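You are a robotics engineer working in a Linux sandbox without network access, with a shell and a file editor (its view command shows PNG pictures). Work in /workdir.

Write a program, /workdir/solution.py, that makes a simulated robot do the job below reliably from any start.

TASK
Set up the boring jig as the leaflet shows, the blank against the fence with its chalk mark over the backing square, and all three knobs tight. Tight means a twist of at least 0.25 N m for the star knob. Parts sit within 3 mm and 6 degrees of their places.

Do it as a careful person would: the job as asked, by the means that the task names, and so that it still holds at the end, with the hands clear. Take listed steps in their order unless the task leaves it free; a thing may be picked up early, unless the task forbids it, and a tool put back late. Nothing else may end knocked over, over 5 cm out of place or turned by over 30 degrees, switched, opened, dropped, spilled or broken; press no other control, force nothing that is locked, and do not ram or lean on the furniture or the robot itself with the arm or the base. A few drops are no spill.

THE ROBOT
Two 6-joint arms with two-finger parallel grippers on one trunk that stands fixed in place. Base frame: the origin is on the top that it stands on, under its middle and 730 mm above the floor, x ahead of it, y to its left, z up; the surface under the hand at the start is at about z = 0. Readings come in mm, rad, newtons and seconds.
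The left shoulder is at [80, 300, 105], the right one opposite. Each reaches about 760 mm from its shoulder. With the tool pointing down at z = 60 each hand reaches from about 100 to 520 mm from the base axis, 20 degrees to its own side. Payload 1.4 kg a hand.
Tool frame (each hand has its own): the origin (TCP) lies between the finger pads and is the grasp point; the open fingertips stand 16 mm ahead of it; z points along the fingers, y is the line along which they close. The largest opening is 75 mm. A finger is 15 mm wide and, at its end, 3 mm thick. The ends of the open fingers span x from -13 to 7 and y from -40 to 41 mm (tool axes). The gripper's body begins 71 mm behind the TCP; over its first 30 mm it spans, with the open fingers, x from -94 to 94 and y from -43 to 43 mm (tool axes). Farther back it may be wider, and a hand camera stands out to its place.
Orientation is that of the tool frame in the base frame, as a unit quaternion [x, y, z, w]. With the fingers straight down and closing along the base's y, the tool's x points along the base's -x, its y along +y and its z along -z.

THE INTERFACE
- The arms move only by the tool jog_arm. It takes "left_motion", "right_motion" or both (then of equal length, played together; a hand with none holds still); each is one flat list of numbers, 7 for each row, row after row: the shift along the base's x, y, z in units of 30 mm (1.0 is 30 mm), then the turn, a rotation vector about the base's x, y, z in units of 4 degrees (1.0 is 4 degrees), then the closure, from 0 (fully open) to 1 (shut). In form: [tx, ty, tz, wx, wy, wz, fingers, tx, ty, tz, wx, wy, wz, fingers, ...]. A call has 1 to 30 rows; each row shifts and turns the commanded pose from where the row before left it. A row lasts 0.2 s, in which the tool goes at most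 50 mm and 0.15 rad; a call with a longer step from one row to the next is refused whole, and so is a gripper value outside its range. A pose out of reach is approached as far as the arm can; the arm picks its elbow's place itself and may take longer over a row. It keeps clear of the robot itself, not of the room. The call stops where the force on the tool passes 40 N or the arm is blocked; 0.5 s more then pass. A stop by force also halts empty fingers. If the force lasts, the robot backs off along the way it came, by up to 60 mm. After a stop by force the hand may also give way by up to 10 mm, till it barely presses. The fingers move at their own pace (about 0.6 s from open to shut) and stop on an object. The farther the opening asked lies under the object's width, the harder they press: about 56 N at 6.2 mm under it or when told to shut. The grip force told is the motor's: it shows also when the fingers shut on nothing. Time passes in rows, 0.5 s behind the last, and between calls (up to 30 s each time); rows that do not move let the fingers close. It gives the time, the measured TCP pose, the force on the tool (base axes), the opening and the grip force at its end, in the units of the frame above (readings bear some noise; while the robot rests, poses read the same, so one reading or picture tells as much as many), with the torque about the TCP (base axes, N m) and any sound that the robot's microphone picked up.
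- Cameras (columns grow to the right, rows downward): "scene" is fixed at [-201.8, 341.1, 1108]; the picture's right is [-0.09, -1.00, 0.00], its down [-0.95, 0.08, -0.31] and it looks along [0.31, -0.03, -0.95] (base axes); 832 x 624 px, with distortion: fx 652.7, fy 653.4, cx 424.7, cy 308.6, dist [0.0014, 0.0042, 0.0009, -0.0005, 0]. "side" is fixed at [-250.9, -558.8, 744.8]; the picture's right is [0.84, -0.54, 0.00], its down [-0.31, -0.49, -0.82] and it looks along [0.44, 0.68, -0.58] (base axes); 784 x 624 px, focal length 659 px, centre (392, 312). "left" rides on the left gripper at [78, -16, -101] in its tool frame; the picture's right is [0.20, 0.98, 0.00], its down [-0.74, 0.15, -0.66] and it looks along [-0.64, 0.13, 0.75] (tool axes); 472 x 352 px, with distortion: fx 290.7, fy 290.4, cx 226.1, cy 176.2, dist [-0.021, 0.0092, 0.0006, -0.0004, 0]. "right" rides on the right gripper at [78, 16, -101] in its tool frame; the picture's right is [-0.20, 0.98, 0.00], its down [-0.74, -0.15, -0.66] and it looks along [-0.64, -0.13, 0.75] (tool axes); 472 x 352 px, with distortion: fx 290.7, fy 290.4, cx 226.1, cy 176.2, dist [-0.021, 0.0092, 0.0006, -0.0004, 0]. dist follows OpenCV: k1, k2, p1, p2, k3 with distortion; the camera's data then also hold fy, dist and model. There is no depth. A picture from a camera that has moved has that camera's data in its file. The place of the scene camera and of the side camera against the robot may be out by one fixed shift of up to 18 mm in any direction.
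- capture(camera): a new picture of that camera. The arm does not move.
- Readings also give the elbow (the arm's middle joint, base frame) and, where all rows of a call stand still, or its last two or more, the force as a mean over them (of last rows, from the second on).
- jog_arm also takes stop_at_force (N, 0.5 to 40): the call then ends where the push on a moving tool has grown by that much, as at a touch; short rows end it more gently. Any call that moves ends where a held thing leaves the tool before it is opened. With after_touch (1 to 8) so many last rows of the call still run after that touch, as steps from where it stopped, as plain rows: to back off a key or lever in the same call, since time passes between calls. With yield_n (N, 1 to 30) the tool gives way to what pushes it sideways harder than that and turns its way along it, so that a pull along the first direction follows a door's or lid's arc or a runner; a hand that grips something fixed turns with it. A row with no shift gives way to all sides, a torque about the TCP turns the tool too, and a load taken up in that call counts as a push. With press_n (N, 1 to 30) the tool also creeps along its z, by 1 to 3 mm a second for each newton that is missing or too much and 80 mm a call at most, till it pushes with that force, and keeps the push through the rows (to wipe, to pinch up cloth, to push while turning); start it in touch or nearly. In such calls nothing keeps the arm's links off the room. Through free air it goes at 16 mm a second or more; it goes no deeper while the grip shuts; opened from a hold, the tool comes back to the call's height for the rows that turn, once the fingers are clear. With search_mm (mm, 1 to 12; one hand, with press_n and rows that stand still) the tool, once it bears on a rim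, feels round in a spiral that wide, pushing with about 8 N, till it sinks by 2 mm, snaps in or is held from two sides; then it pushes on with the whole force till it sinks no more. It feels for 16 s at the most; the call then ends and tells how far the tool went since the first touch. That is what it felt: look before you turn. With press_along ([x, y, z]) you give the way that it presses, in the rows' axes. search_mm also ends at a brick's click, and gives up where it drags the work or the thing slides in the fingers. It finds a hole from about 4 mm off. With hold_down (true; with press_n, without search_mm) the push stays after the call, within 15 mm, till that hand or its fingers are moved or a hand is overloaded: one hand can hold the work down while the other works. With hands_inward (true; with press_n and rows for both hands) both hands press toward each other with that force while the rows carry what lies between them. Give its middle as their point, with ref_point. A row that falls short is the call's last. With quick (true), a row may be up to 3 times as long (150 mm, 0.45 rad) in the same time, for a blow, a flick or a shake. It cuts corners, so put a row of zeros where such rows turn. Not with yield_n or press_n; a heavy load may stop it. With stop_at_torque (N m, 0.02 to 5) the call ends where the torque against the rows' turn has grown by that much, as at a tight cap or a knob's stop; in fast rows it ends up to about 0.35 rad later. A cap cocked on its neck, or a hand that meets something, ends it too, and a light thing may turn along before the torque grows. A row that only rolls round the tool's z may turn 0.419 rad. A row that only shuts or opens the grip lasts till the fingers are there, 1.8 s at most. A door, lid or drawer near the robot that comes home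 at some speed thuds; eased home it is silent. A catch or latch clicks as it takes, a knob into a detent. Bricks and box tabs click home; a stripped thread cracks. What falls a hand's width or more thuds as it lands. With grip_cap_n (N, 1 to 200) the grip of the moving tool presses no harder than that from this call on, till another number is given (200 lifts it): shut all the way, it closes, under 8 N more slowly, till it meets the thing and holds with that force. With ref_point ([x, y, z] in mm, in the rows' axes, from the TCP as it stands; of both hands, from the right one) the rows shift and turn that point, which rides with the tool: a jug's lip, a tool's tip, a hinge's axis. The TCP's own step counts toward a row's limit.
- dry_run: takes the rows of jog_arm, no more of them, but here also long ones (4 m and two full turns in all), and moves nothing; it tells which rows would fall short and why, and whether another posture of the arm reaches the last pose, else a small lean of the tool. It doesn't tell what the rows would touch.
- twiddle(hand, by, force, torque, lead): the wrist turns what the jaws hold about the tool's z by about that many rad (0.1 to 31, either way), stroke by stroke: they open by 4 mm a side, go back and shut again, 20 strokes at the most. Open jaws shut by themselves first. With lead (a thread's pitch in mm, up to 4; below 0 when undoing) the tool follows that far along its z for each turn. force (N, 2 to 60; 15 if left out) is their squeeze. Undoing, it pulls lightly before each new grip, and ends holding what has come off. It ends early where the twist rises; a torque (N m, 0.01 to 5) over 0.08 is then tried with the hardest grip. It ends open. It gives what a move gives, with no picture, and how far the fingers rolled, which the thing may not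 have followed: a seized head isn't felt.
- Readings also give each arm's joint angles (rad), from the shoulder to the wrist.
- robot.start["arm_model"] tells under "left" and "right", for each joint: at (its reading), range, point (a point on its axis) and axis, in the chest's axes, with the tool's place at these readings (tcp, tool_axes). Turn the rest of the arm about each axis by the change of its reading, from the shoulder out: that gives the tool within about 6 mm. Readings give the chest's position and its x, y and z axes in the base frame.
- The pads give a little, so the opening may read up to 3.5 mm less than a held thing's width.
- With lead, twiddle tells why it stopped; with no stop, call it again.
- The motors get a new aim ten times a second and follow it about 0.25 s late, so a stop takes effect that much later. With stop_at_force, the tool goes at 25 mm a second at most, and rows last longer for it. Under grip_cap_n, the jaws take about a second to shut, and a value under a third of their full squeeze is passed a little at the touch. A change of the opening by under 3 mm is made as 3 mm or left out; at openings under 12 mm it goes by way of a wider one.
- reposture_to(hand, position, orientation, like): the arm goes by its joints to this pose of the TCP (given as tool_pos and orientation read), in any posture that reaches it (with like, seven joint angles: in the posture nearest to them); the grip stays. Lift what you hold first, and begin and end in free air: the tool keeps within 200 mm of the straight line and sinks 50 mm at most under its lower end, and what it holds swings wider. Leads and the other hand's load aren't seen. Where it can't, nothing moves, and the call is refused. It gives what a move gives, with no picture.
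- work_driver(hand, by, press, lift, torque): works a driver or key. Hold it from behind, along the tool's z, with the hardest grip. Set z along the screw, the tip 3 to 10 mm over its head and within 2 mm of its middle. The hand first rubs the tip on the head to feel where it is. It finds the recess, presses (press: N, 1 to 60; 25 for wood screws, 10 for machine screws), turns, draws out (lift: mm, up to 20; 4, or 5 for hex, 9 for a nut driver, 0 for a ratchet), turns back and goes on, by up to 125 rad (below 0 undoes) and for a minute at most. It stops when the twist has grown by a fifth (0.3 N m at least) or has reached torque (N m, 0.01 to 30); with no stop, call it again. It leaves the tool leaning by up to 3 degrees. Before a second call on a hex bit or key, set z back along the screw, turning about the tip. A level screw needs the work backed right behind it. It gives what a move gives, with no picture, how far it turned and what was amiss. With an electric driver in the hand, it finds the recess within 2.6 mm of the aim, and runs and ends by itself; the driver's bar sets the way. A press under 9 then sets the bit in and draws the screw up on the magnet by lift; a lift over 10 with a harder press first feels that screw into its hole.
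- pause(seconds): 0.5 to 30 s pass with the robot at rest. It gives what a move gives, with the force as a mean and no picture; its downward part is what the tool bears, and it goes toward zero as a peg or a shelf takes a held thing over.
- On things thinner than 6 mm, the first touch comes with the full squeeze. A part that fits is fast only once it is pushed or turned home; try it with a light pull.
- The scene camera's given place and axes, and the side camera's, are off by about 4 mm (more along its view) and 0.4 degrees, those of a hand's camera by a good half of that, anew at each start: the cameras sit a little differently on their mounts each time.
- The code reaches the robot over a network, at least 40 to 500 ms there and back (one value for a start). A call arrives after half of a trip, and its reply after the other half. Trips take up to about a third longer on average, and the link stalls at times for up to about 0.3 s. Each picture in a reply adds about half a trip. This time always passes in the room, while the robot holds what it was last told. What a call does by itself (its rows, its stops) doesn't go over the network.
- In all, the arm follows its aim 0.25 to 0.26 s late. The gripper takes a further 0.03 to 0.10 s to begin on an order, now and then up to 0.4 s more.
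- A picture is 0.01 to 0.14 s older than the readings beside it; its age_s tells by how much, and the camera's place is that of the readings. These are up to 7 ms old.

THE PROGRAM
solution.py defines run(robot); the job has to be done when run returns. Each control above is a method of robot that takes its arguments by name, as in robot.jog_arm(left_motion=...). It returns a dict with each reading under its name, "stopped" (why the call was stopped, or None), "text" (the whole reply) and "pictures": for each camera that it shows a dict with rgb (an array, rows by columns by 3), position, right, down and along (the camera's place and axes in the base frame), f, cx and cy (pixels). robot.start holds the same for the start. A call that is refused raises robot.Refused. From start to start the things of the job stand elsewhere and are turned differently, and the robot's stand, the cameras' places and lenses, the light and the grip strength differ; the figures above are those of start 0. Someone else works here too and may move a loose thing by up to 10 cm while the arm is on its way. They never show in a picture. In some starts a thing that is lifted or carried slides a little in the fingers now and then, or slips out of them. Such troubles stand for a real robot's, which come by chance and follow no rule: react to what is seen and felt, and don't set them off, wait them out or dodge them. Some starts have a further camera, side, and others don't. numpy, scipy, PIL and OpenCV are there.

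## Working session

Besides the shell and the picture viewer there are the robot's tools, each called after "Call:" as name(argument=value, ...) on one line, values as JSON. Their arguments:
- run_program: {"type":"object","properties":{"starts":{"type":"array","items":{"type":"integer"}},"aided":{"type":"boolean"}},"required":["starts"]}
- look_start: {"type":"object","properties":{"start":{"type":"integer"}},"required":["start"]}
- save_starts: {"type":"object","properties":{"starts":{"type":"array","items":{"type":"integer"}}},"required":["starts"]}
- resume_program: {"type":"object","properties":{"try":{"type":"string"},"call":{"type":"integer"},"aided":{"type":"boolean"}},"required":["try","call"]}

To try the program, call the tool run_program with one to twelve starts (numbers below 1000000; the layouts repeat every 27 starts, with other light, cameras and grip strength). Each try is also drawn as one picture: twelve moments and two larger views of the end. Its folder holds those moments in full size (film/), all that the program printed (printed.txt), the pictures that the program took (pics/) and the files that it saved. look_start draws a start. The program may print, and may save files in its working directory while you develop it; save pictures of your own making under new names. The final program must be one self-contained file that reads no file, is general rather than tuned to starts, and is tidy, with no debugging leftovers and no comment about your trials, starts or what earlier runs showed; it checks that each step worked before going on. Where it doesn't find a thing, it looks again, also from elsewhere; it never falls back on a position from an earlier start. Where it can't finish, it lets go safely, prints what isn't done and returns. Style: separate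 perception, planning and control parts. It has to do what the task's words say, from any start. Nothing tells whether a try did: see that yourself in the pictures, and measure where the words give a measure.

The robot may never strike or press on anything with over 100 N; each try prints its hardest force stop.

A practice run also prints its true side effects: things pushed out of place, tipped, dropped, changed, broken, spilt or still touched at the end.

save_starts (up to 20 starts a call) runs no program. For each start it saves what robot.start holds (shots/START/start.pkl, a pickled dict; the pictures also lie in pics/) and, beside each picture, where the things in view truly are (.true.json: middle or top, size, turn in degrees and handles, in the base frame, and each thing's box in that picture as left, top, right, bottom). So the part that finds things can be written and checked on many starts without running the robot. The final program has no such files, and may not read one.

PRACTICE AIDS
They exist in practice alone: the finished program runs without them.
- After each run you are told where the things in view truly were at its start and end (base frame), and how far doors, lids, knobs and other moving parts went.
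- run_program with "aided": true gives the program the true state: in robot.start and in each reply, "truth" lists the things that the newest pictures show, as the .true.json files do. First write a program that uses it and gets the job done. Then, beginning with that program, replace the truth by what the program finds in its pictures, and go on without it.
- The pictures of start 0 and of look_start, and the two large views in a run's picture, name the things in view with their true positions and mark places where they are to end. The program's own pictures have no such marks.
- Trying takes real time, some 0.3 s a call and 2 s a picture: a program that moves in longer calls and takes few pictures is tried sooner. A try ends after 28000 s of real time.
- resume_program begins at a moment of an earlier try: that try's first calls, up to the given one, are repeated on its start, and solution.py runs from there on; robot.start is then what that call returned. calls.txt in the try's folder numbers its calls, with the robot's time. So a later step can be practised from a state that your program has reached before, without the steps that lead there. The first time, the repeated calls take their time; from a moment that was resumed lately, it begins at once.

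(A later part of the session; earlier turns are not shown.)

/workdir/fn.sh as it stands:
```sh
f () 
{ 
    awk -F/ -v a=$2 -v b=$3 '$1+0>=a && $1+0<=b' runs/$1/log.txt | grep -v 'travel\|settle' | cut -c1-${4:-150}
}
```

View /workdir/v/a.png

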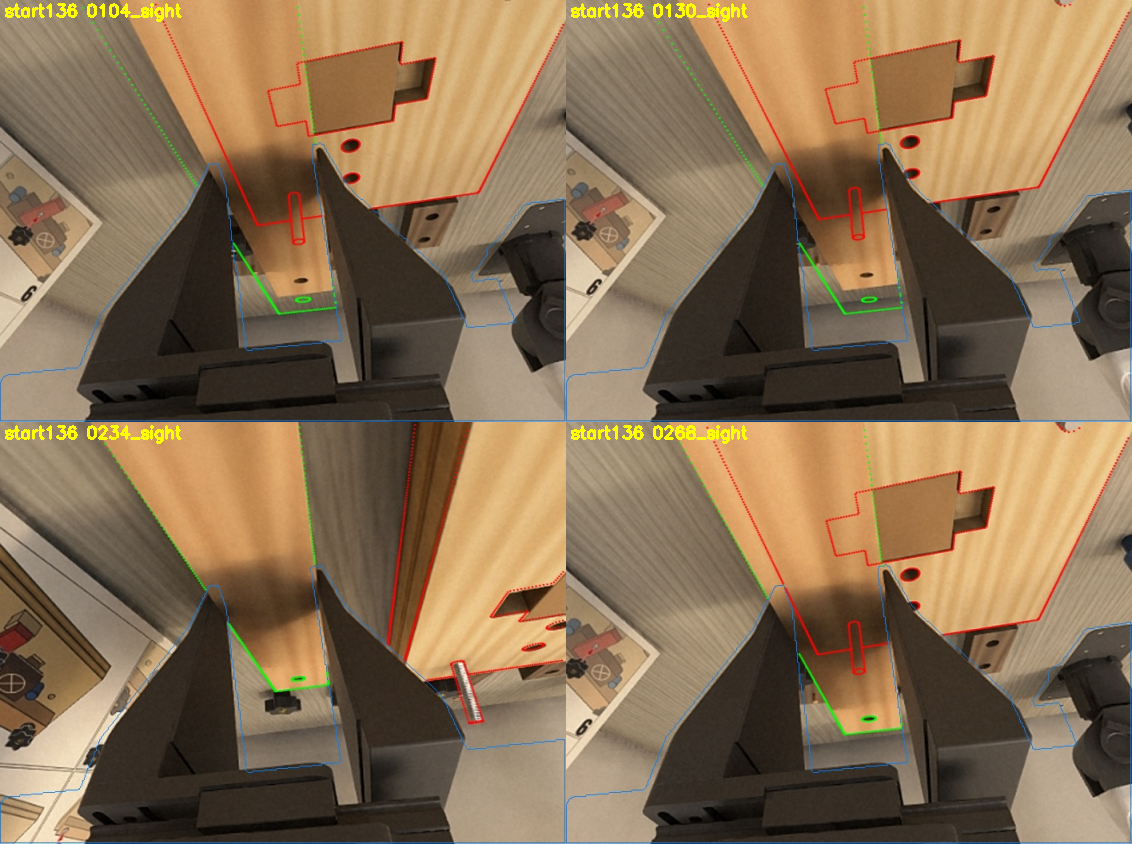

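```bash
cd /workdir && . fn.sh; g(){ echo "-- $1"; awk -F/ -v a=$2 -v b=$3 '$1+0>=a && $1+0<=b' runs/024_start$1/log.txt | grep "peck\|gauge\|in hand\|slid \|plan\|gripped" | grep -v "  slid" | cut -d' ' -f2- | tr -s ' ' | cut -c1-100; }; g 145 26 128; g 145 439 528; g 153 69 158; grep -h "calibrate" runs/024_start145/log.txt | sed -n '9p;$p'; grep -h "mount" runs/024_start145/log.txt
```

```text
-- 145
 plan right 0 1.39 65 True 12.0 [-30. 10. -6.]
 gripped 49.0 50 53.1
 in hand 0.46 118 [-0.27 -0.12 0.38] [ 0.03 -0.02 -0.07]
 or slid 0.61 125 [-1.86 -0.16 2.65] [ 0.13 -1.86 0.34]
 gauge [ 0.84 1.27 -3.51] [0.4 0. 1.7]
 gauge [ 0.88 1.4 -3.73] [-0.9 -2. 1.1]
 peck (0, 0, 0) [0.14 1.48 0.33] [0.1 0.6 2.4]
 peck (0, 0, 0) [0.61 1.93 0.26] [0.3 0. 2.1]
 peck (0.9, 0, 0) [-0.27 0.75 0.23] [ 0.6 -0.2 1.7]
 peck (-0.9, 0, 0) [ 0.03 0.62 -1.29] [-0.6 0.2 2. ]
 in hand 0.41 124 [-0.66 -0.36 0.86] [-0.08 1.44 -0.17]
 or slid 0.61 129 [-2.36 -0.22 3.3 ] [0.16 0.09 0.08]
 gauge [ 0.44 1.1 -3.58] [0.9 1.5 1.2]
 gauge [ 0.12 1.38 -3.81] [0. 1. 2.6]
 peck (0, 0, 0) [0.62 1.16 0.18] [ 0.3 -1. 1.9]
 peck (0, 0.9, 0) [0.55 0.76 0.4 ] [1.7 0.6 3.9]
 peck (0, -0.9, 0) [0.3 0.95 0.36] [4.7 5.6 4.8]
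 peck (0, 0, 1) [0.5 0.67 0.08] [1.4 1.2 3.7]
 peck (0, 0, -1) [0.32 1.34 0.08] [0.1 0.8 2.6]
 peck (1.7, 0, 0) [0.52 1.51 0.26] [4.3 5.5 5. ]
 peck (-1.7, 0, 0) [ 0.52 -0.62 -1.29] [-5.4 -6.1 -0.1]
 in hand 0.37 126 [-0.69 -0.55 0.92] [-0.13 1.34 -0.17]
 or slid 0.61 130 [-2.37 -0.52 3.3 ] [ 0.12 -0.01 0.06]
 gauge [ 0.91 -0.25 -3.16] [-4.2 -6.1 -0.7]
 gauge [ 0.38 0.75 -3.42] [0. 0.2 3.8]
 peck (0, 0, 0) [-0.3 0.13 -6.7 ] [-1.4 -1.4 -0.3]
-- 145
 plan right 0 0.08 51 True 4.0 [ 35. -69. 9.]
 gripped 35.0 36 52.5
 in hand 0.58 79 [ 0.03 -0.15 -0.36] [ 0. 1.69 -0.01]
 or slid 0.66 79 [-1.32 -0.09 2.02] [-0.02 2.82 -0.06]
 gauge [ 0.41 -0.07 0.31] [ 0. -0.3 3.2]
 peck (0, 0, 0) [0.99 1.38 0.21] [1.2 0.9 5. ]
 peck (0, 0, 0) [0.39 1.18 0.09] [1.9 0.5 4.3]
 peck (0.9, 0, 0) [0.59 0.64 0.21] [2.6 2.8 7.8]
 peck (-0.9, 0, 0) [0.59 0.76 0.21] [-0.5 -0.8 5. ]
 in hand 0.59 67 [ 0.01 -0.24 0.13] [ 0.06 0.59 -0.08]
 gauge [-0.25 1.04 0.42] [2.6 1.8 4. ]
 peck (0, 0, 0) [ 0.39 0.8 -0.48] [1.5 0.7 4.1]
 peck (0, 0.9, 0) [ 0.56 1.17 -0.4 ] [1.3 0.9 4.1]
 peck (0, -0.9, 0) [ 0.66 0.62 -0.45] [-0.2 -0.1 3.2]
 peck (0, 0, 1) [ 0.28 0.67 -0.22] [ 0.4 -1.1 2.9]
 peck (0, 0, -1) [ 0.06 0.82 -0.38] [0.4 0.5 3.7]
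 peck (1.7, 0, 0) [-0.04 1.03 -0.32] [-1.4 -2.6 3.4]
 peck (-1.7, 0, 0) [-0.32 0.62 -0.17] [ 0.4 -0.7 3.5]
 in hand 0.6 67 [-0.01 -0.16 0.24] [ 0.05 0.48 -0.05]
 gauge [-0.04 0.93 -0.3 ] [0. 0. 3.]
 peck (0, 0, 0) [ 0.5 0.89 -0.06] [-0.8 -0.7 3.4]
 peck (1, 1, 0) [-0. 0.71 -0.12] [-0.3 -1.1 4.7]
 peck (-1, -1, 0) [ 0.49 1.12 -0. ] [0.6 0.6 4.1]
 peck (1, -1, 0) [ 0.03 0.44 -4.04] [0.3 0. 1.4]
-- 153
 plan right 24 3.1 65 True 12.0 [-30. 10. -6.]
 gripped 48.7 50 58.8
 in hand 0.66 129 [-0.22 -0.08 -0.63] [0.14 0.43 0.05]
 gauge [ 0.17 -1.12 -1.5 ] [-1.1 -2.1 1.2]
 peck (0, 0, 0) [-0.67 -0.27 0.21] [-0.1 0.8 2.7]
 peck (0, 0, 0) [-0.54 -0.67 -0.1 ] [-1.1 -2.4 1.2]
 peck (0.9, 0, 0) [ 0.33 0.82 -0.8 ] [-0.4 0.6 1. ]
 peck (-0.9, 0, 0) [-0.77 -0.47 0.73] [ 7.6 10.1 4.9]
 in hand 0.6 124 [ 0.13 -0.05 -0.11] [-0.04 0.36 -0.01]
 gauge [-0.11 0.52 -0.24] [ 6.2 10.4 3.6]
 peck (0, 0, 0) [ 0.13 -0.11 -1.09] [0.4 2.2 2.5]
 peck (0, 0.9, 0) [ 0.22 0.8 -1.21] [ -8.1 -11.9 -2.9]
 peck (0, -0.9, 0) [ 0.53 -0.22 -1.04] [ -6. -10.2 -2.1]
 peck (0, 0, 1) [ 0.39 0.96 -0.69] [2.2 3.5 2.4]
 peck (0, 0, -1) [ 0.51 -0.25 -1.07] [0.5 2.1 1.6]
 peck (1.7, 0, 0) [ 0.32 1. -1.79] [-0.2 -1. 1. ]
 peck (-1.7, 0, 0) [-0.09 1.96 -0.9 ] [1.9 3.5 3.1]
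 in hand 0.65 125 [-0.08 -0.12 0.13] [-0.1 0.56 -0.06]
 gauge [-0.81 1.51 -0.81] [ 0.4 -1.2 1.5]
 peck (0, 0, 0) [ 0.53 0.7 -5.31] [0. 1.3 0.9]
19/60 calibrate 9 [1.5 0.8 0.7 1.8 1.6 1.7 1.7 1.5 1.3] [ 0.1  0.7 -0.4  4.   0.   1.6] [ 0.07 -0.86] [0.  0.  1.6]
44/179 calibrate 7 [1.5 2.3 1.1 1.6 0.8 1.  1.3] [-0.5  0.7  0.2 -4.3 -0.5 -5.4] [-0.04 -0.68] [-2.3  1.4 -0.6]
19/60 mount 0.82 [ 0.39  0.05 -2.37 -0.1  -0.29  0.14]
44/179 mount 0.85 [ 0.92 -0.06 -1.51 -0.08 -0.18  0.02]
285/728    stopped: stopped in row 28 (left hand): the torque grew by the amount asked; the commanded pose is now the measured one 4.0 [-1.8  3.3 -0.4]
367/960    stopped: stopped in row 29 (right hand): the torque grew by the amount asked; the commanded pose is now the measured one 2.69 [-1.2  0.5  0.6]
727/1805    stopped: stopped in row 3 (right hand): the torque grew by the amount asked; the commanded pose is now the measured one 12.27 [ 0.2  0.  -0.3]
```

```bash
cd /workdir && . fn.sh; f 024_start148 23 90 140 | grep -v "dry run\|calibrat\|creep" | cut -d' ' -f1,3- | tr -s ' '; ls runs/024_start148/o_00[2-9]* | cut -d_ -f3 | tr '\n' ' '
```

```text
23/67 [('base', 278, -50, 38, 1.0), ('aflet', 608, -61, 137, 1.0), ('board', 334, 201, 6, 1.27), ('fence', 442, -64, 14, 1.31), ('bla
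23/67 backing square
41/125 0.87 [-0.15 -1.47 3.25 0.17 -0.04 -0.03]
43/135 examine backing square [0.91 0.53 0.88 0.91 0.53 0.88] [ 0.75 -1.03 -0.52 0.01 -0.06 0.11]
50/135 plan right -12 3.14 59 False 0.0 [103. -48. 6.]
52/145 examine backing square [1.08 0.63 0.89 1.07 0.63 0.88] [-1.27 0.36 -0.63 -0. 0.07 0.27]
56/153 gripped 49.0 50 59.4
59/158 in hand 0.62 150 [-0.31 0.12 -1.03] [ 0. -0.3 0.3]
59/158 or slid 0.7 149 [-0.08 0.29 -1.65] [-0.08 -0.3 0.31]
60/161 lower [-0.01 0.37 5.04] [ 0.4 -0.9 0.1]
61/163 lower [-0.44 0.72 -0.25] [1.5 1.4 1.4]
67/171 examine backing square [0.51 0.51 0.39 0.51 0.51 0.38] [ 0.99 -0.72 0.51 0. -0.05 -0.26]
67/171 plan right 0 2.49 59 True 12.0 [-30. 10. -6.]
69/176 examine backing square [0.36 0.5 0.27 0.36 0.5 0.27] [ 0.12 0.73 -1.14 0.08 0.05 -0.1 ]
69/176 examine backing square [0.45 0.42 0.41 0.36 0.5 0.27] [108.54 23.3 -0.23 0. 0.06 30.81]
69/176 the backing square has moved
71/181 examine backing square [0.1 0.16 0.24 0.06 0.12 0.18] [ -0.12 -10.02 -0.02 -0.03 -0.01 -34.05]
71/181 examine backing square [0.06 0.12 0.18 0.05 0.06 0.33] [ 0.49 -0.48 0. 0. 0. -3.53]
73/185 examine backing square [0.19 0.21 0.36 0.07 0.1 0.27] [ -0.04 -34.48 0. -0.02 -0.01 -32.87]
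73/185 examine backing square [0.66 0.68 0.37 0.19 0.21 0.36] [-108.9 -22.7 -1.15 -0.02 -0.07 -30.91]
73/185 plan right 0 3.18 59 True 12.0 [-30. 10. -6.]
75/190 examine backing square [0.38 0.53 0.28 0.36 0.5 0.28] [ 0.86 0.93 -0.42 0.06 -0.01 0.22]
75/190 examine backing square [0.43 0.42 0.4 0.38 0.53 0.28] [109.01 22.13 1.17 0.02 0.06 29.82]
75/190 the backing square has moved
77/195 examine backing square [0.09 0.15 0.23 0.05 0.11 0.18] [ 0.37 -9.28 0.06 -0.02 -0. -34.45]
77/195 examine backing square [0.08 0.09 0.33 0.05 0.11 0.18] [ -4.25 -43.04 0.04 -0.02 -0. -29.74]
79/199 examine backing square [0.13 0.17 0.29 0.07 0.11 0.26] [ 13.86 19.13 -0.07 -0.02 -0.01 -32.41]
79/199 examine backing square [0.69 0.71 0.38 0.17 0.18 0.36] [-109.33 -21.82 -1.1 -0.03 -0.04 -29.69]
79/199 plan right 0 3.14 59 True 12.0 [-30. 10. -6.]
81/204 examine backing square [0.36 0.5 0.27 0.35 0.49 0.27] [ 0.58 0.35 0.17 0.09 0.03 -0.17]
81/204 examine backing square [0.47 0.42 0.43 0.36 0.5 0.27] [107.49 21.74 1.23 0.02 0.03 30.29]
81/204 the backing square has moved
83/209 examine backing square [0.05 0.11 0.17 0.05 0.09 0.22] [0.3 0.81 0.03 0. 0. 1.33]
83/209 examine backing square [0.13 0.17 0.3 0.05 0.11 0.17] [ 4.56 -43.43 -0.02 -0.02 0. -29.37]
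85/214 examine backing square [0.13 0.14 0.36 0.09 0.13 0.27] [ 1.63 -33.32 -0.12 -0.02 0.01 -32.82]
85/214 examine backing square [0.71 0.74 0.37 0.22 0.24 0.36] [-107.43 -21.72 -1.26 -0.02 -0.04 -30.32]
85/214 plan right 0 3.16 59 True 12.0 [-30. 10. -6.]
87/218 examine backing square [0.38 0.54 0.27 0.38 0.54 0.27] [ 0.5 0.15 0.12 0.09 0.05 -0.03]
87/218 examine backing square [0.38 0.54 0.27 0.38 0.54 0.27] [ 0.5 0.15 0.12 0.09 0.05 -0.03]
87/218 the backing square is not under the hand
89/222 examine backing square [0.6 0.61 0.38 0.59 0.6 0.38] [ 0.83 0.14 0.13 0.06 -0.04 0.09]
89/222 plan right 0 3.22 59 True 12.0 [-30. 10. -6.]
0043 0052 0059 0067 0069 0071 0073 0075 0077 0079 0081 0083 0085 0087 0089 0091 0098 
```

```bash
cd /workdir && wc -l src/*.py && cat src/0_head.py src/1_geometry.py src/2_robot.py src/3_things.py
```

```text
    15 src/0_head.py
   148 src/1_geometry.py
   108 src/2_robot.py
   192 src/3_things.py
   182 src/4_vision.py
   199 src/5_search.py
   111 src/6_calibration.py
   322 src/7_eyes.py
   567 src/8_planning.py
   203 src/9_arm.py
   464 src/A_skills.py
   162 src/B_job.py
  2673 total
"""Sets up the boring jig as its leaflet shows.

Lengths are in mm and poses are 4 x 4 matrices in the robot's base frame. The file has five parts:
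geometry, models (of the robot and of the things), perception, planning and control.
"""
import contextlib
import copy
import itertools
from dataclasses import dataclass, field, replace

import cv2
import numpy as np
from scipy.optimize import least_squares
from scipy.spatial import ConvexHull
from scipy.spatial.transform import Rotation
# ======================================================================================
# Geometry
# ======================================================================================

DEG = np.pi / 180
UP = np.array([0., 0., 1.])


def rot_x(angle):
    c, s = np.cos(angle), np.sin(angle)
    return np.array([[1, 0, 0], [0, c, -s], [0, s, c]])


def rot_y(angle):
    c, s = np.cos(angle), np.sin(angle)
    return np.array([[c, 0, s], [0, 1, 0], [-s, 0, c]])


def rot_z(angle):
    c, s = np.cos(angle), np.sin(angle)
    return np.array([[c, -s, 0], [s, c, 0], [0, 0, 1]])


def turn(vector):
    """The rotation matrix of a rotation vector."""
    return Rotation.from_rotvec(vector).as_matrix()


def turn_of(R):
    """The rotation vector of a rotation matrix."""
    return Rotation.from_matrix(R).as_rotvec()


def pose(R=None, at=(0, 0, 0)):
    T = np.eye(4)
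    if R is not None:
        T[:3, :3] = R
    T[:3, 3] = at
    return T


def inverse(T):
    return pose(T[:3, :3].T, -T[:3, :3].T @ T[:3, 3])


def apply(T, points):
    return np.asarray(points) @ T[:3, :3].T + T[:3, 3]


def shifted(T, shift):
    return pose(T[:3, :3], T[:3, 3] + shift)


def nudged(T, step):
    """T turned about its own origin by step[:3], then shifted by step[3:], both in the outer axes."""
    return pose(turn(step[:3]) @ T[:3, :3], T[:3, 3] + step[3:])


def swung(T, centre, angle):
    """T turned about the upright through a point."""
    return pose(rot_z(angle) @ T[:3, :3], centre + rot_z(angle) @ (T[:3, 3] - centre))


def difference(T, origin):
    """The step that nudges origin into T."""
    return np.r_[turn_of(T[:3, :3] @ origin[:3, :3].T), T[:3, 3] - origin[:3, 3]]


def distance(A, B):
    return np.linalg.norm(A[:3, 3] - B[:3, 3])


def in_place(A, B, mm=2.6, degrees=4.):
    """Whether two poses differ by less than a length and an angle."""
    return distance(A, B) < mm and np.linalg.norm(difference(A, B)[:3]) < degrees * DEG


def unit(vector):
    return vector / (np.linalg.norm(vector, axis=-1, keepdims=True) + 1e-12)


def angle_between(a, b):
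    return np.arccos(np.clip(unit(a) @ unit(b), -1, 1))


def aligning(a, b):
    """The least rotation that takes direction a to direction b."""
    return turn(unit(np.cross(a, b)) * angle_between(a, b))


def rectangle(length, width, at=(0, 0)):
    return np.array([(-1, -1), (1, -1), (1, 1), (-1, 1)]) * (length / 2, width / 2) + at


def circle(radius, at=(0, 0), sides=24):
    angles = np.arange(sides) * 2 * np.pi / sides
    return np.c_[np.cos(angles), np.sin(angles)] * radius + at


def raised(outline, z):
    return np.c_[outline, np.full(len(outline), z)]


class Solid:
    """A convex body, kept as its corners and the planes of its faces."""

    def __init__(self, corners, planes=None):
        self.corners = np.asarray(corners, float)
        if planes is None:
            planes = np.unique(ConvexHull(self.corners).equations.round(5), axis=0)
        self.planes = planes
        self.low, self.high = self.corners.min(0), self.corners.max(0)

    @classmethod
    def prism(cls, outline, bottom, top):
        return cls(np.vstack([raised(outline, bottom), raised(outline, top)]))

    @classmethod
    def box(cls, xs, ys, zs):
        return cls(list(itertools.product(xs, ys, zs)))

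    def moved(self, T):
        normals = self.planes[:, :3] @ T[:3, :3].T
        return Solid(apply(T, self.corners), np.c_[normals, self.planes[:, 3] - normals @ T[:3, 3]])

    def gap(self, points):
        """A lower bound of each point's distance from the body; negative inside."""
        return (points @ self.planes[:, :3].T + self.planes[:, 3]).max(-1)

    def hides(self, eye, points, skin=0.4):
        """Whether the sight line from the eye to each point passes through the body, less a thin skin."""
        start = self.planes[:, :3] @ eye + self.planes[:, 3] + skin
        rate = (points - eye) @ self.planes[:, :3].T
        crossing = -start / np.where(np.abs(rate) < 1e-9, 1e-9, rate)
        enter = np.where(rate < 0, crossing, 0).max(1)
        leave = np.where(rate >= 0, crossing, 1).min(1)
        return np.maximum(enter, 0) < np.minimum(leave, 1)

    def surface(self, spacing):
        """Points spread over the body's faces."""
        points = []
        for a, b, c in self.corners[ConvexHull(self.corners).simplices]:
            n = int(max(np.linalg.norm([b - a, c - a, c - b], axis=1)) / spacing * 2) + 1
            i, j = np.triu_indices(n + 1)
            points.append(a + np.outer(i, b - a) / n + np.outer(n - j, c - a) / n)
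        points = np.vstack(points)
        keep = np.unique(np.round(points / spacing), axis=0, return_index=True)[1]
        return np.vstack([self.corners, points[keep]])
# ======================================================================================
# Models: the robot
# ======================================================================================

SIDES = {"left": 1, "right": -1}
JOINT_LOW = np.array([-2.583, -1.535, 0.035, -1.535, 0.035, -2.059])
JOINT_HIGH = np.array([3.019, 2.059, 3.054, 1.535, 3.106, 2.059])
UPPER_ARM, FOREARM, WRIST, FLANGE = 264, np.array([-60, 0, 245]), 74, np.array([44, 0, 166.3])
FULL_OPENING = 75.0
TOOL_DOWN = np.diag([-1., 1., -1.])


def shoulder(sign):
    return np.array([60., 300. * sign, 105.])


def link_frames(q, sign):
    """The frames of an arm's six links and, last, of its tool."""
    steps = (pose(rot_z(-sign * q[0]), shoulder(sign)), pose(rot_y(q[1]), (20, 0, 0)),
             pose(rot_y(q[2]), (0, 0, UPPER_ARM)), pose(rot_y(q[3]), FOREARM),
             pose(rot_x(-sign * (q[4] - np.pi / 2)), (0, 0, WRIST)), pose(rot_z(-sign * q[5])),
             pose(at=FLANGE))
    return list(itertools.accumulate(steps, np.matmul))


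def position_slopes(q, sign):
    """How the tool's position changes with each joint angle, as a 3 x 6 matrix."""
    at = link_frames(q, sign)[6][:3, 3]
    return np.array([(link_frames(q + 1e-5 * step, sign)[6][:3, 3] - at) / 1e-5 for step in np.eye(6)]).T


def solve_joints(T, sign):
    """The joint angles that put the tool at T with the elbow up, or None."""
    R = T[:3, :3]
    wrist = T[:3, 3] - R @ FLANGE - shoulder(sign)
    swing = np.arctan2(wrist[1], wrist[0])
    local = rot_z(-swing) @ R
    pitch = np.arctan2(local[0, 2], local[2, 2]) % (2 * np.pi)
    lean = -np.arcsin(np.clip(local[1, 2], -1, 1))
    rest = rot_x(-lean) @ rot_y(-pitch) @ local
    out = np.hypot(wrist[0], wrist[1]) - 20 - WRIST * np.sin(pitch)
    height = wrist[2] - WRIST * np.cos(pitch)
    forearm = np.hypot(FOREARM[0], FOREARM[2])
    cosine = (out ** 2 + height ** 2 - UPPER_ARM ** 2 - forearm ** 2) / (2 * UPPER_ARM * forearm)
    if abs(cosine) >= 1:
        return None
    bend = np.arccos(cosine)
    lift = np.arctan2(out, height) - np.arctan2(forearm * np.sin(bend), UPPER_ARM + forearm * cosine)
    elbow = bend + np.arctan2(-FOREARM[0], FOREARM[2])
    roll = np.arctan2(rest[1, 0], rest[0, 0])
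    return np.array([-sign * swing, lift, elbow, pitch - lift - elbow, np.pi / 2 - sign * lean, -sign * roll])


def joint_room(q):
    """How far the joints are from their nearest limit."""
    return -1. if q is None else min((q - JOINT_LOW).min(), (JOINT_HIGH - q).min())


FINGER_SECTIONS = [[(x, y, z) for x in (7, back) for y in (0, thickness)]
                   for z, back, thickness in ((16.4, -5.6, 2.7), (-11.2, -28.5, 7.5), (-50.7, -63, 24), (-72, -85, 24))]
FINGER_PIECES = {
    side: [Solid(np.array(a + b) * (1, side, 1)) for a, b in zip(FINGER_SECTIONS, FINGER_SECTIONS[1:])]
    for side in (1, -1)}
FINGER_POINTS = np.vstack([piece.surface(step) for piece, step in zip(FINGER_PIECES[1], (4, 7, 12))])
PALM = Solid.box((-94, 9), (-62, 62), (-101, -66))
PALM_POINTS = PALM.surface(20)


def finger_solids(opening):
    return [piece.moved(pose(at=(0, side * opening / 2, 0))) for side in (1, -1) for piece in FINGER_PIECES[side]]


def finger_points(opening):
    points = FINGER_POINTS + (0, opening / 2, 0)
    return np.vstack([points, points * (1, -1, 1)])


def balls(a, b, radius):
    count = int(np.linalg.norm(np.subtract(b, a)) / (0.7 * radius)) + 2
    return np.c_[np.linspace(a, b, count), np.full(count, radius)]


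def link_balls(sign):
    """Balls (x, y, z, radius) that cover the links and the hand's camera, by the index of their frame."""
    camera = (88, -16 * sign, -120)
    return {1: balls((0, 0, 60), (0, 0, UPPER_ARM), 42),
            2: np.vstack([balls((0, 0, 0), (-60, 0, 50), 55), balls((-60, 0, 70), FOREARM, 42)]),
            3: balls((0, 0, 40), (-55, 0, 70), 48),
            6: np.vstack([balls((-44, 0, -166), (-44, 0, -115), 40), balls(camera, camera, 26),
                          balls(camera, (-20, 0, -130), 14)])}


LINK_BALLS = {sign: link_balls(sign) for sign in SIDES.values()}


def arm_balls(frames, sign):
    """The balls of an arm whose links lie at the given frames."""
    return np.vstack([np.c_[apply(frames[i], b[:, :3]), b[:, 3]] for i, b in LINK_BALLS[sign].items()])


MAST = [Solid.prism(circle(53, sides=12), 0, 60), Solid.prism(circle(42, sides=12), 60, 115),
        Solid(np.vstack([raised(circle(26, (-5, 0), 8), 115), raised(circle(26, (-162, 0), 8), 556)])),
        Solid.prism(circle(26, (-162, 0), 8), 556, 700), Solid.box((-165, -85), (-68, 68), (640, 735))]
STAND = MAST + [solid for sign in SIDES.values() for solid in (
    Solid.prism(circle(45, shoulder(sign)[:2], 12), 0, 150), Solid.prism(rectangle(76, 204, shoulder(sign)[:2]), 0, 8))]
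# About here the robot's own guard stops a hand that nears the foot of an arm.
GUARDED = [solid for sign in SIDES.values() for solid in (
    Solid.prism(circle(55, shoulder(sign)[:2], 12), 0, 150), Solid.prism(rectangle(76, 224, shoulder(sign)[:2]), 0, 60))]
# ======================================================================================
# Models: the jig and its parts
# ======================================================================================

def line_edges(a, b, spacing=1.5):
    """Samples (point, direction) along a straight edge."""
    a, b = np.asarray(a, float), np.asarray(b, float)
    count = max(1, round(np.linalg.norm(b - a) / spacing))
    along = (np.arange(count)[:, None] + 0.5) / count
    return np.hstack([a + along * (b - a), np.tile(unit(b - a), (count, 1))])


def loop_edges(outline, z):
    points = raised(outline, z)
    return np.vstack([line_edges(a, b) for a, b in zip(points, np.roll(points, -1, 0))])


class Shape:
    """A rigid shape: prisms along z, with marks on them whose edges show in a picture."""

    def __init__(self, prisms, marks=(), solids=None):
        self.prisms = prisms
        self.solids = solids or [Solid.prism(*prism) for prism in prisms]
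        rims = [loop_edges(outline, z) for outline, *heights in prisms for z in heights]
        self.fixed_edges = np.vstack(rims + list(marks))
        self.corners = np.vstack([solid.corners for solid in self.solids] or [self.fixed_edges[:, :3]])
        self.radius = np.linalg.norm(self.corners, axis=1).max()

    def edges(self, eye):
        """Edge samples for an eye given in the shape's frame, with the upright edges of its contour."""
        found = [self.fixed_edges]
        for outline, bottom, top in self.prisms:
            sides, sight = np.roll(outline, -1, 0) - outline, eye[:2] - outline
            facing = sides[:, 1] * sight[:, 0] > sides[:, 0] * sight[:, 1]
            shown = np.ones(4, bool) if len(outline) == 4 else facing != np.roll(facing, 1)
            found += [line_edges((*p, bottom), (*p, top)) for p in outline[shown]]
        return np.vstack(found)


def block(length, width, height, marks=()):
    return Shape([(rectangle(length, width), -height / 2, height / 2)], marks)


def bore(radius, height, at=(0, 0)):
    return [loop_edges(circle(radius, at), z) for z in (-height / 2, height / 2)]


def washer():
    """Its side mirrors the surroundings, so only the edges of its top count."""
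    return Shape([], [loop_edges(circle(r), 1.5) for r in (12.1, 4.35)], [Solid.prism(circle(12), -1.5, 1.5)])


def star_knob():
    angles = np.arange(60) * 6 * DEG
    lobes = np.abs(np.cos(3 * angles)) ** 2.14
    outline = np.c_[np.cos(angles), np.sin(angles)] * (15 + 6 * lobes)[:, None]
    arms = [outline[(np.r_[-3:4, 27:34] + 10 * k) % 60] for k in range(3)]
    hub = (circle(10), -12, 0)
    solids = [Solid.prism(part, 0, 12) for part in arms + [circle(15)]] + [Solid.prism(*hub)]
    return Shape([(outline, 0, 12), hub], bore(4.2, 24) + bore(6.1, 24), solids)


BASE_HEIGHT, BASE_FEET = 38, 2
POCKET, HEEL_POCKET, CLAMP_STUD = (-30, 10), (35, -69), (35, -35)
FENCE_STUDS = ((-115, 53.4), (115, 53.4))
INNER_HOLES, OUTER_HOLES = ((-70.7, 10), (80.7, 10)), ((-105, 10), (115, 10))
STUD_TOPS = {FENCE_STUDS[0]: 40, FENCE_STUDS[1]: 40, CLAMP_STUD: 43}
MARK_OFFSET = -35.9
FINGER_NOTCHES = [Solid.box(xs, ys, (-BASE_HEIGHT, top)) for xs, ys, top in (
    ((-150, 150), (-90, 90), -12), ((-150, -43), (-90, 90), 0), ((-17, 150), (-90, 90), 0),
    ((-43, -17), (-90, -33), 0), ((-43, -17), (53, 90), 0))]


def jig_base(outline=True):
    """The base, or only its studs and recesses; its frame lies on its top, with the fence's side toward +y."""
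    a, b, c = 25.6, 13, 43
    half = np.array([(-a, -a), (-b, -a), (-b, -c), (b, -c), (b, -a), (a, -a)])
    recesses = [np.vstack([half, -half]) + POCKET, rectangle(37.3, 25.4, HEEL_POCKET)]
    recesses += [circle(5.8, hole) for hole in INNER_HOLES + OUTER_HOLES]
    studs = [(circle(4, stud, 16), 0, top) for stud, top in STUD_TOPS.items()]
    slab = [(rectangle(300, 180), BASE_FEET - BASE_HEIGHT, 0)] if outline else []
    return Shape(slab + studs, [loop_edges(r, 0) for r in recesses])


@dataclass(eq=False)
class Kind:
    """A kind of thing.

    colour: warmth, tint and lightness (see log_colour), each less that of the bench top.
    folds: how many turns about z leave it looking the same (0 for a round thing).
    rests: its usual resting poses on a flat top, as (rotation, height of its origin).
    """
    name: str
    shape: Shape
    colour: tuple
    folds: int
    rests: list = field(default_factory=list)

    def __post_init__(self):
        self.rests = [(R, -(self.shape.corners @ R[2]).min()) for R in [np.eye(3)] + self.rests]
        self.points = np.vstack([solid.surface(8) for solid in self.shape.solids if self.shape.radius < 145]
                                or [self.shape.corners])


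BASE = Kind("base", jig_base(), (.29, -.09, .12), 1)
BASE_DETAILS = jig_base(outline=False)
SQUARE = Kind("backing square", block(50, 50, 12), (.46, -.06, -.17), 4)
FENCE = Kind("fence", block(280, 40, 30, bore(4.5, 30, (-115, 0)) + bore(4.5, 30, (115, 0))), (.45, -.05, .03), 2)
WASHER = Kind("washer", washer(), (-.11, .045, -.1), 0)
KNOB = Kind("star knob", star_knob(), (0, .04, -1.15), 6, [rot_x(50 * DEG), rot_x(90 * DEG), rot_x(180 * DEG)])
PIN = Kind("stop pin", Shape([(circle(10), -2, 18), (circle(5), -18, -2)]), (-.8, .1, -.4), 0,
           [rot_x(90 * DEG), rot_x(180 * DEG)])
HEEL = Kind("heel block", block(36, 24, 26), (.21, -.07, .25), 2)
BLANK = Kind("blank", block(130, 46, 22, [loop_edges(circle(r, (MARK_OFFSET, 0), 36), 11) for r in (17.9, 20.1)]),
             (.27, .11, -.55), 1)
BAR = Kind("clamp bar", block(94, 28, 14, bore(4.5, 14)), (.85, .8, -.68), 2)
BOARD = Kind("knob board", block(160, 124, 15), (.23, .01, -.65), 2)
HOLDER = Kind("pin holder", block(90, 40, 20), (.24, .02, -.5), 2)
LEAFLET = Kind("leaflet", block(420, 300, 2, [loop_edges(rectangle(114, 68, (126, -105)), 1)]), (-.05, .01, .35), 1,
               [rot_x(60 * DEG)])
LEAFLET_FOOT, BOARD_TOP, COLLAR_TOP = 7, 15, 23
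# About the base's middle: the walls behind and to the left, and the next workplace with its own leaflet.
SURROUNDS = [Solid.box((470, 770), (-1500, 1500), (0, 1500)), Solid.box((-1000, 1500), (535, 835), (0, 1500)),
             Solid.box((-50, 470), (-1500, -464), (0, 42)), Solid.box((235, 470), (-1500, -585), (0, 280))]


@dataclass(eq=False)
class Thing:
    """A thing in the room. Once it is fitted to the jig, seat is its pose in the base's frame."""
    kind: Kind
    T: np.ndarray
    merit: float = 1.
    seat: np.ndarray = None
    attempts: int = 0

    def solids(self):
        return [solid.moved(self.T) for solid in self.kind.shape.solids]


class World:
    """What is known of the bench."""

    def __init__(self):
        self.base = None
        self.things = []
        self.walls = []

    def set_base(self, T):
        if self.base is None:
            self.base = Thing(BASE, T)
            self.things.append(self.base)
            self.walls = [solid.moved(pose(at=(*T[:2, 3], 0))) for solid in SURROUNDS]
        self.base.T = T
        for thing in self.things:
            if thing.seat is not None:
                thing.T = T @ thing.seat

    def loose(self, kind):
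        return [thing for thing in self.things if thing.kind is kind and thing.seat is None]

    def forget(self, thing):
        if thing in self.things:
            self.things.remove(thing)

    def forget_within(self, thing):
        """Forgets the smaller loose things that were thought to be where this one is."""
        if thing in self.things and thing.kind is not HOLDER and thing.merit > 0.8:
            self.things = [other for other in self.things if other.seat is not None
                           or other.kind.shape.radius >= thing.kind.shape.radius
                           or thing.solids()[0].gap(other.T[:3, 3]) > -2]

    def solids(self, *left_out):
        return [solid for thing in self.things if thing not in left_out for solid in thing.solids()]

    def jig(self):
        """The base and the parts that are on it."""
        return [thing for thing in self.things if thing is self.base or thing.seat is not None]

    def fitted(self):
        """The solids of the parts that are on the jig."""
        return [solid for thing in self.things if thing.seat is not None for solid in thing.solids()]

    def floors(self, point, reach=0):
        """The heights of the flat tops at or near a point, from the highest down to the bench."""
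        tops = []
        for thing in self.things:
            if thing.kind in (BASE, BOARD) or (thing.kind in (FENCE, BLANK) and thing.seat is not None):
                slab = thing.solids()[0]
                if slab.gap(np.r_[point[:2], (slab.low + slab.high)[2] / 2]) < reach:
                    tops.append(BOARD_TOP if thing.kind is BOARD else BASE_HEIGHT + 2 * (
                        0 if thing is self.base else thing.kind.rests[0][1]))
        return sorted(tops, reverse=True) + [0]
```

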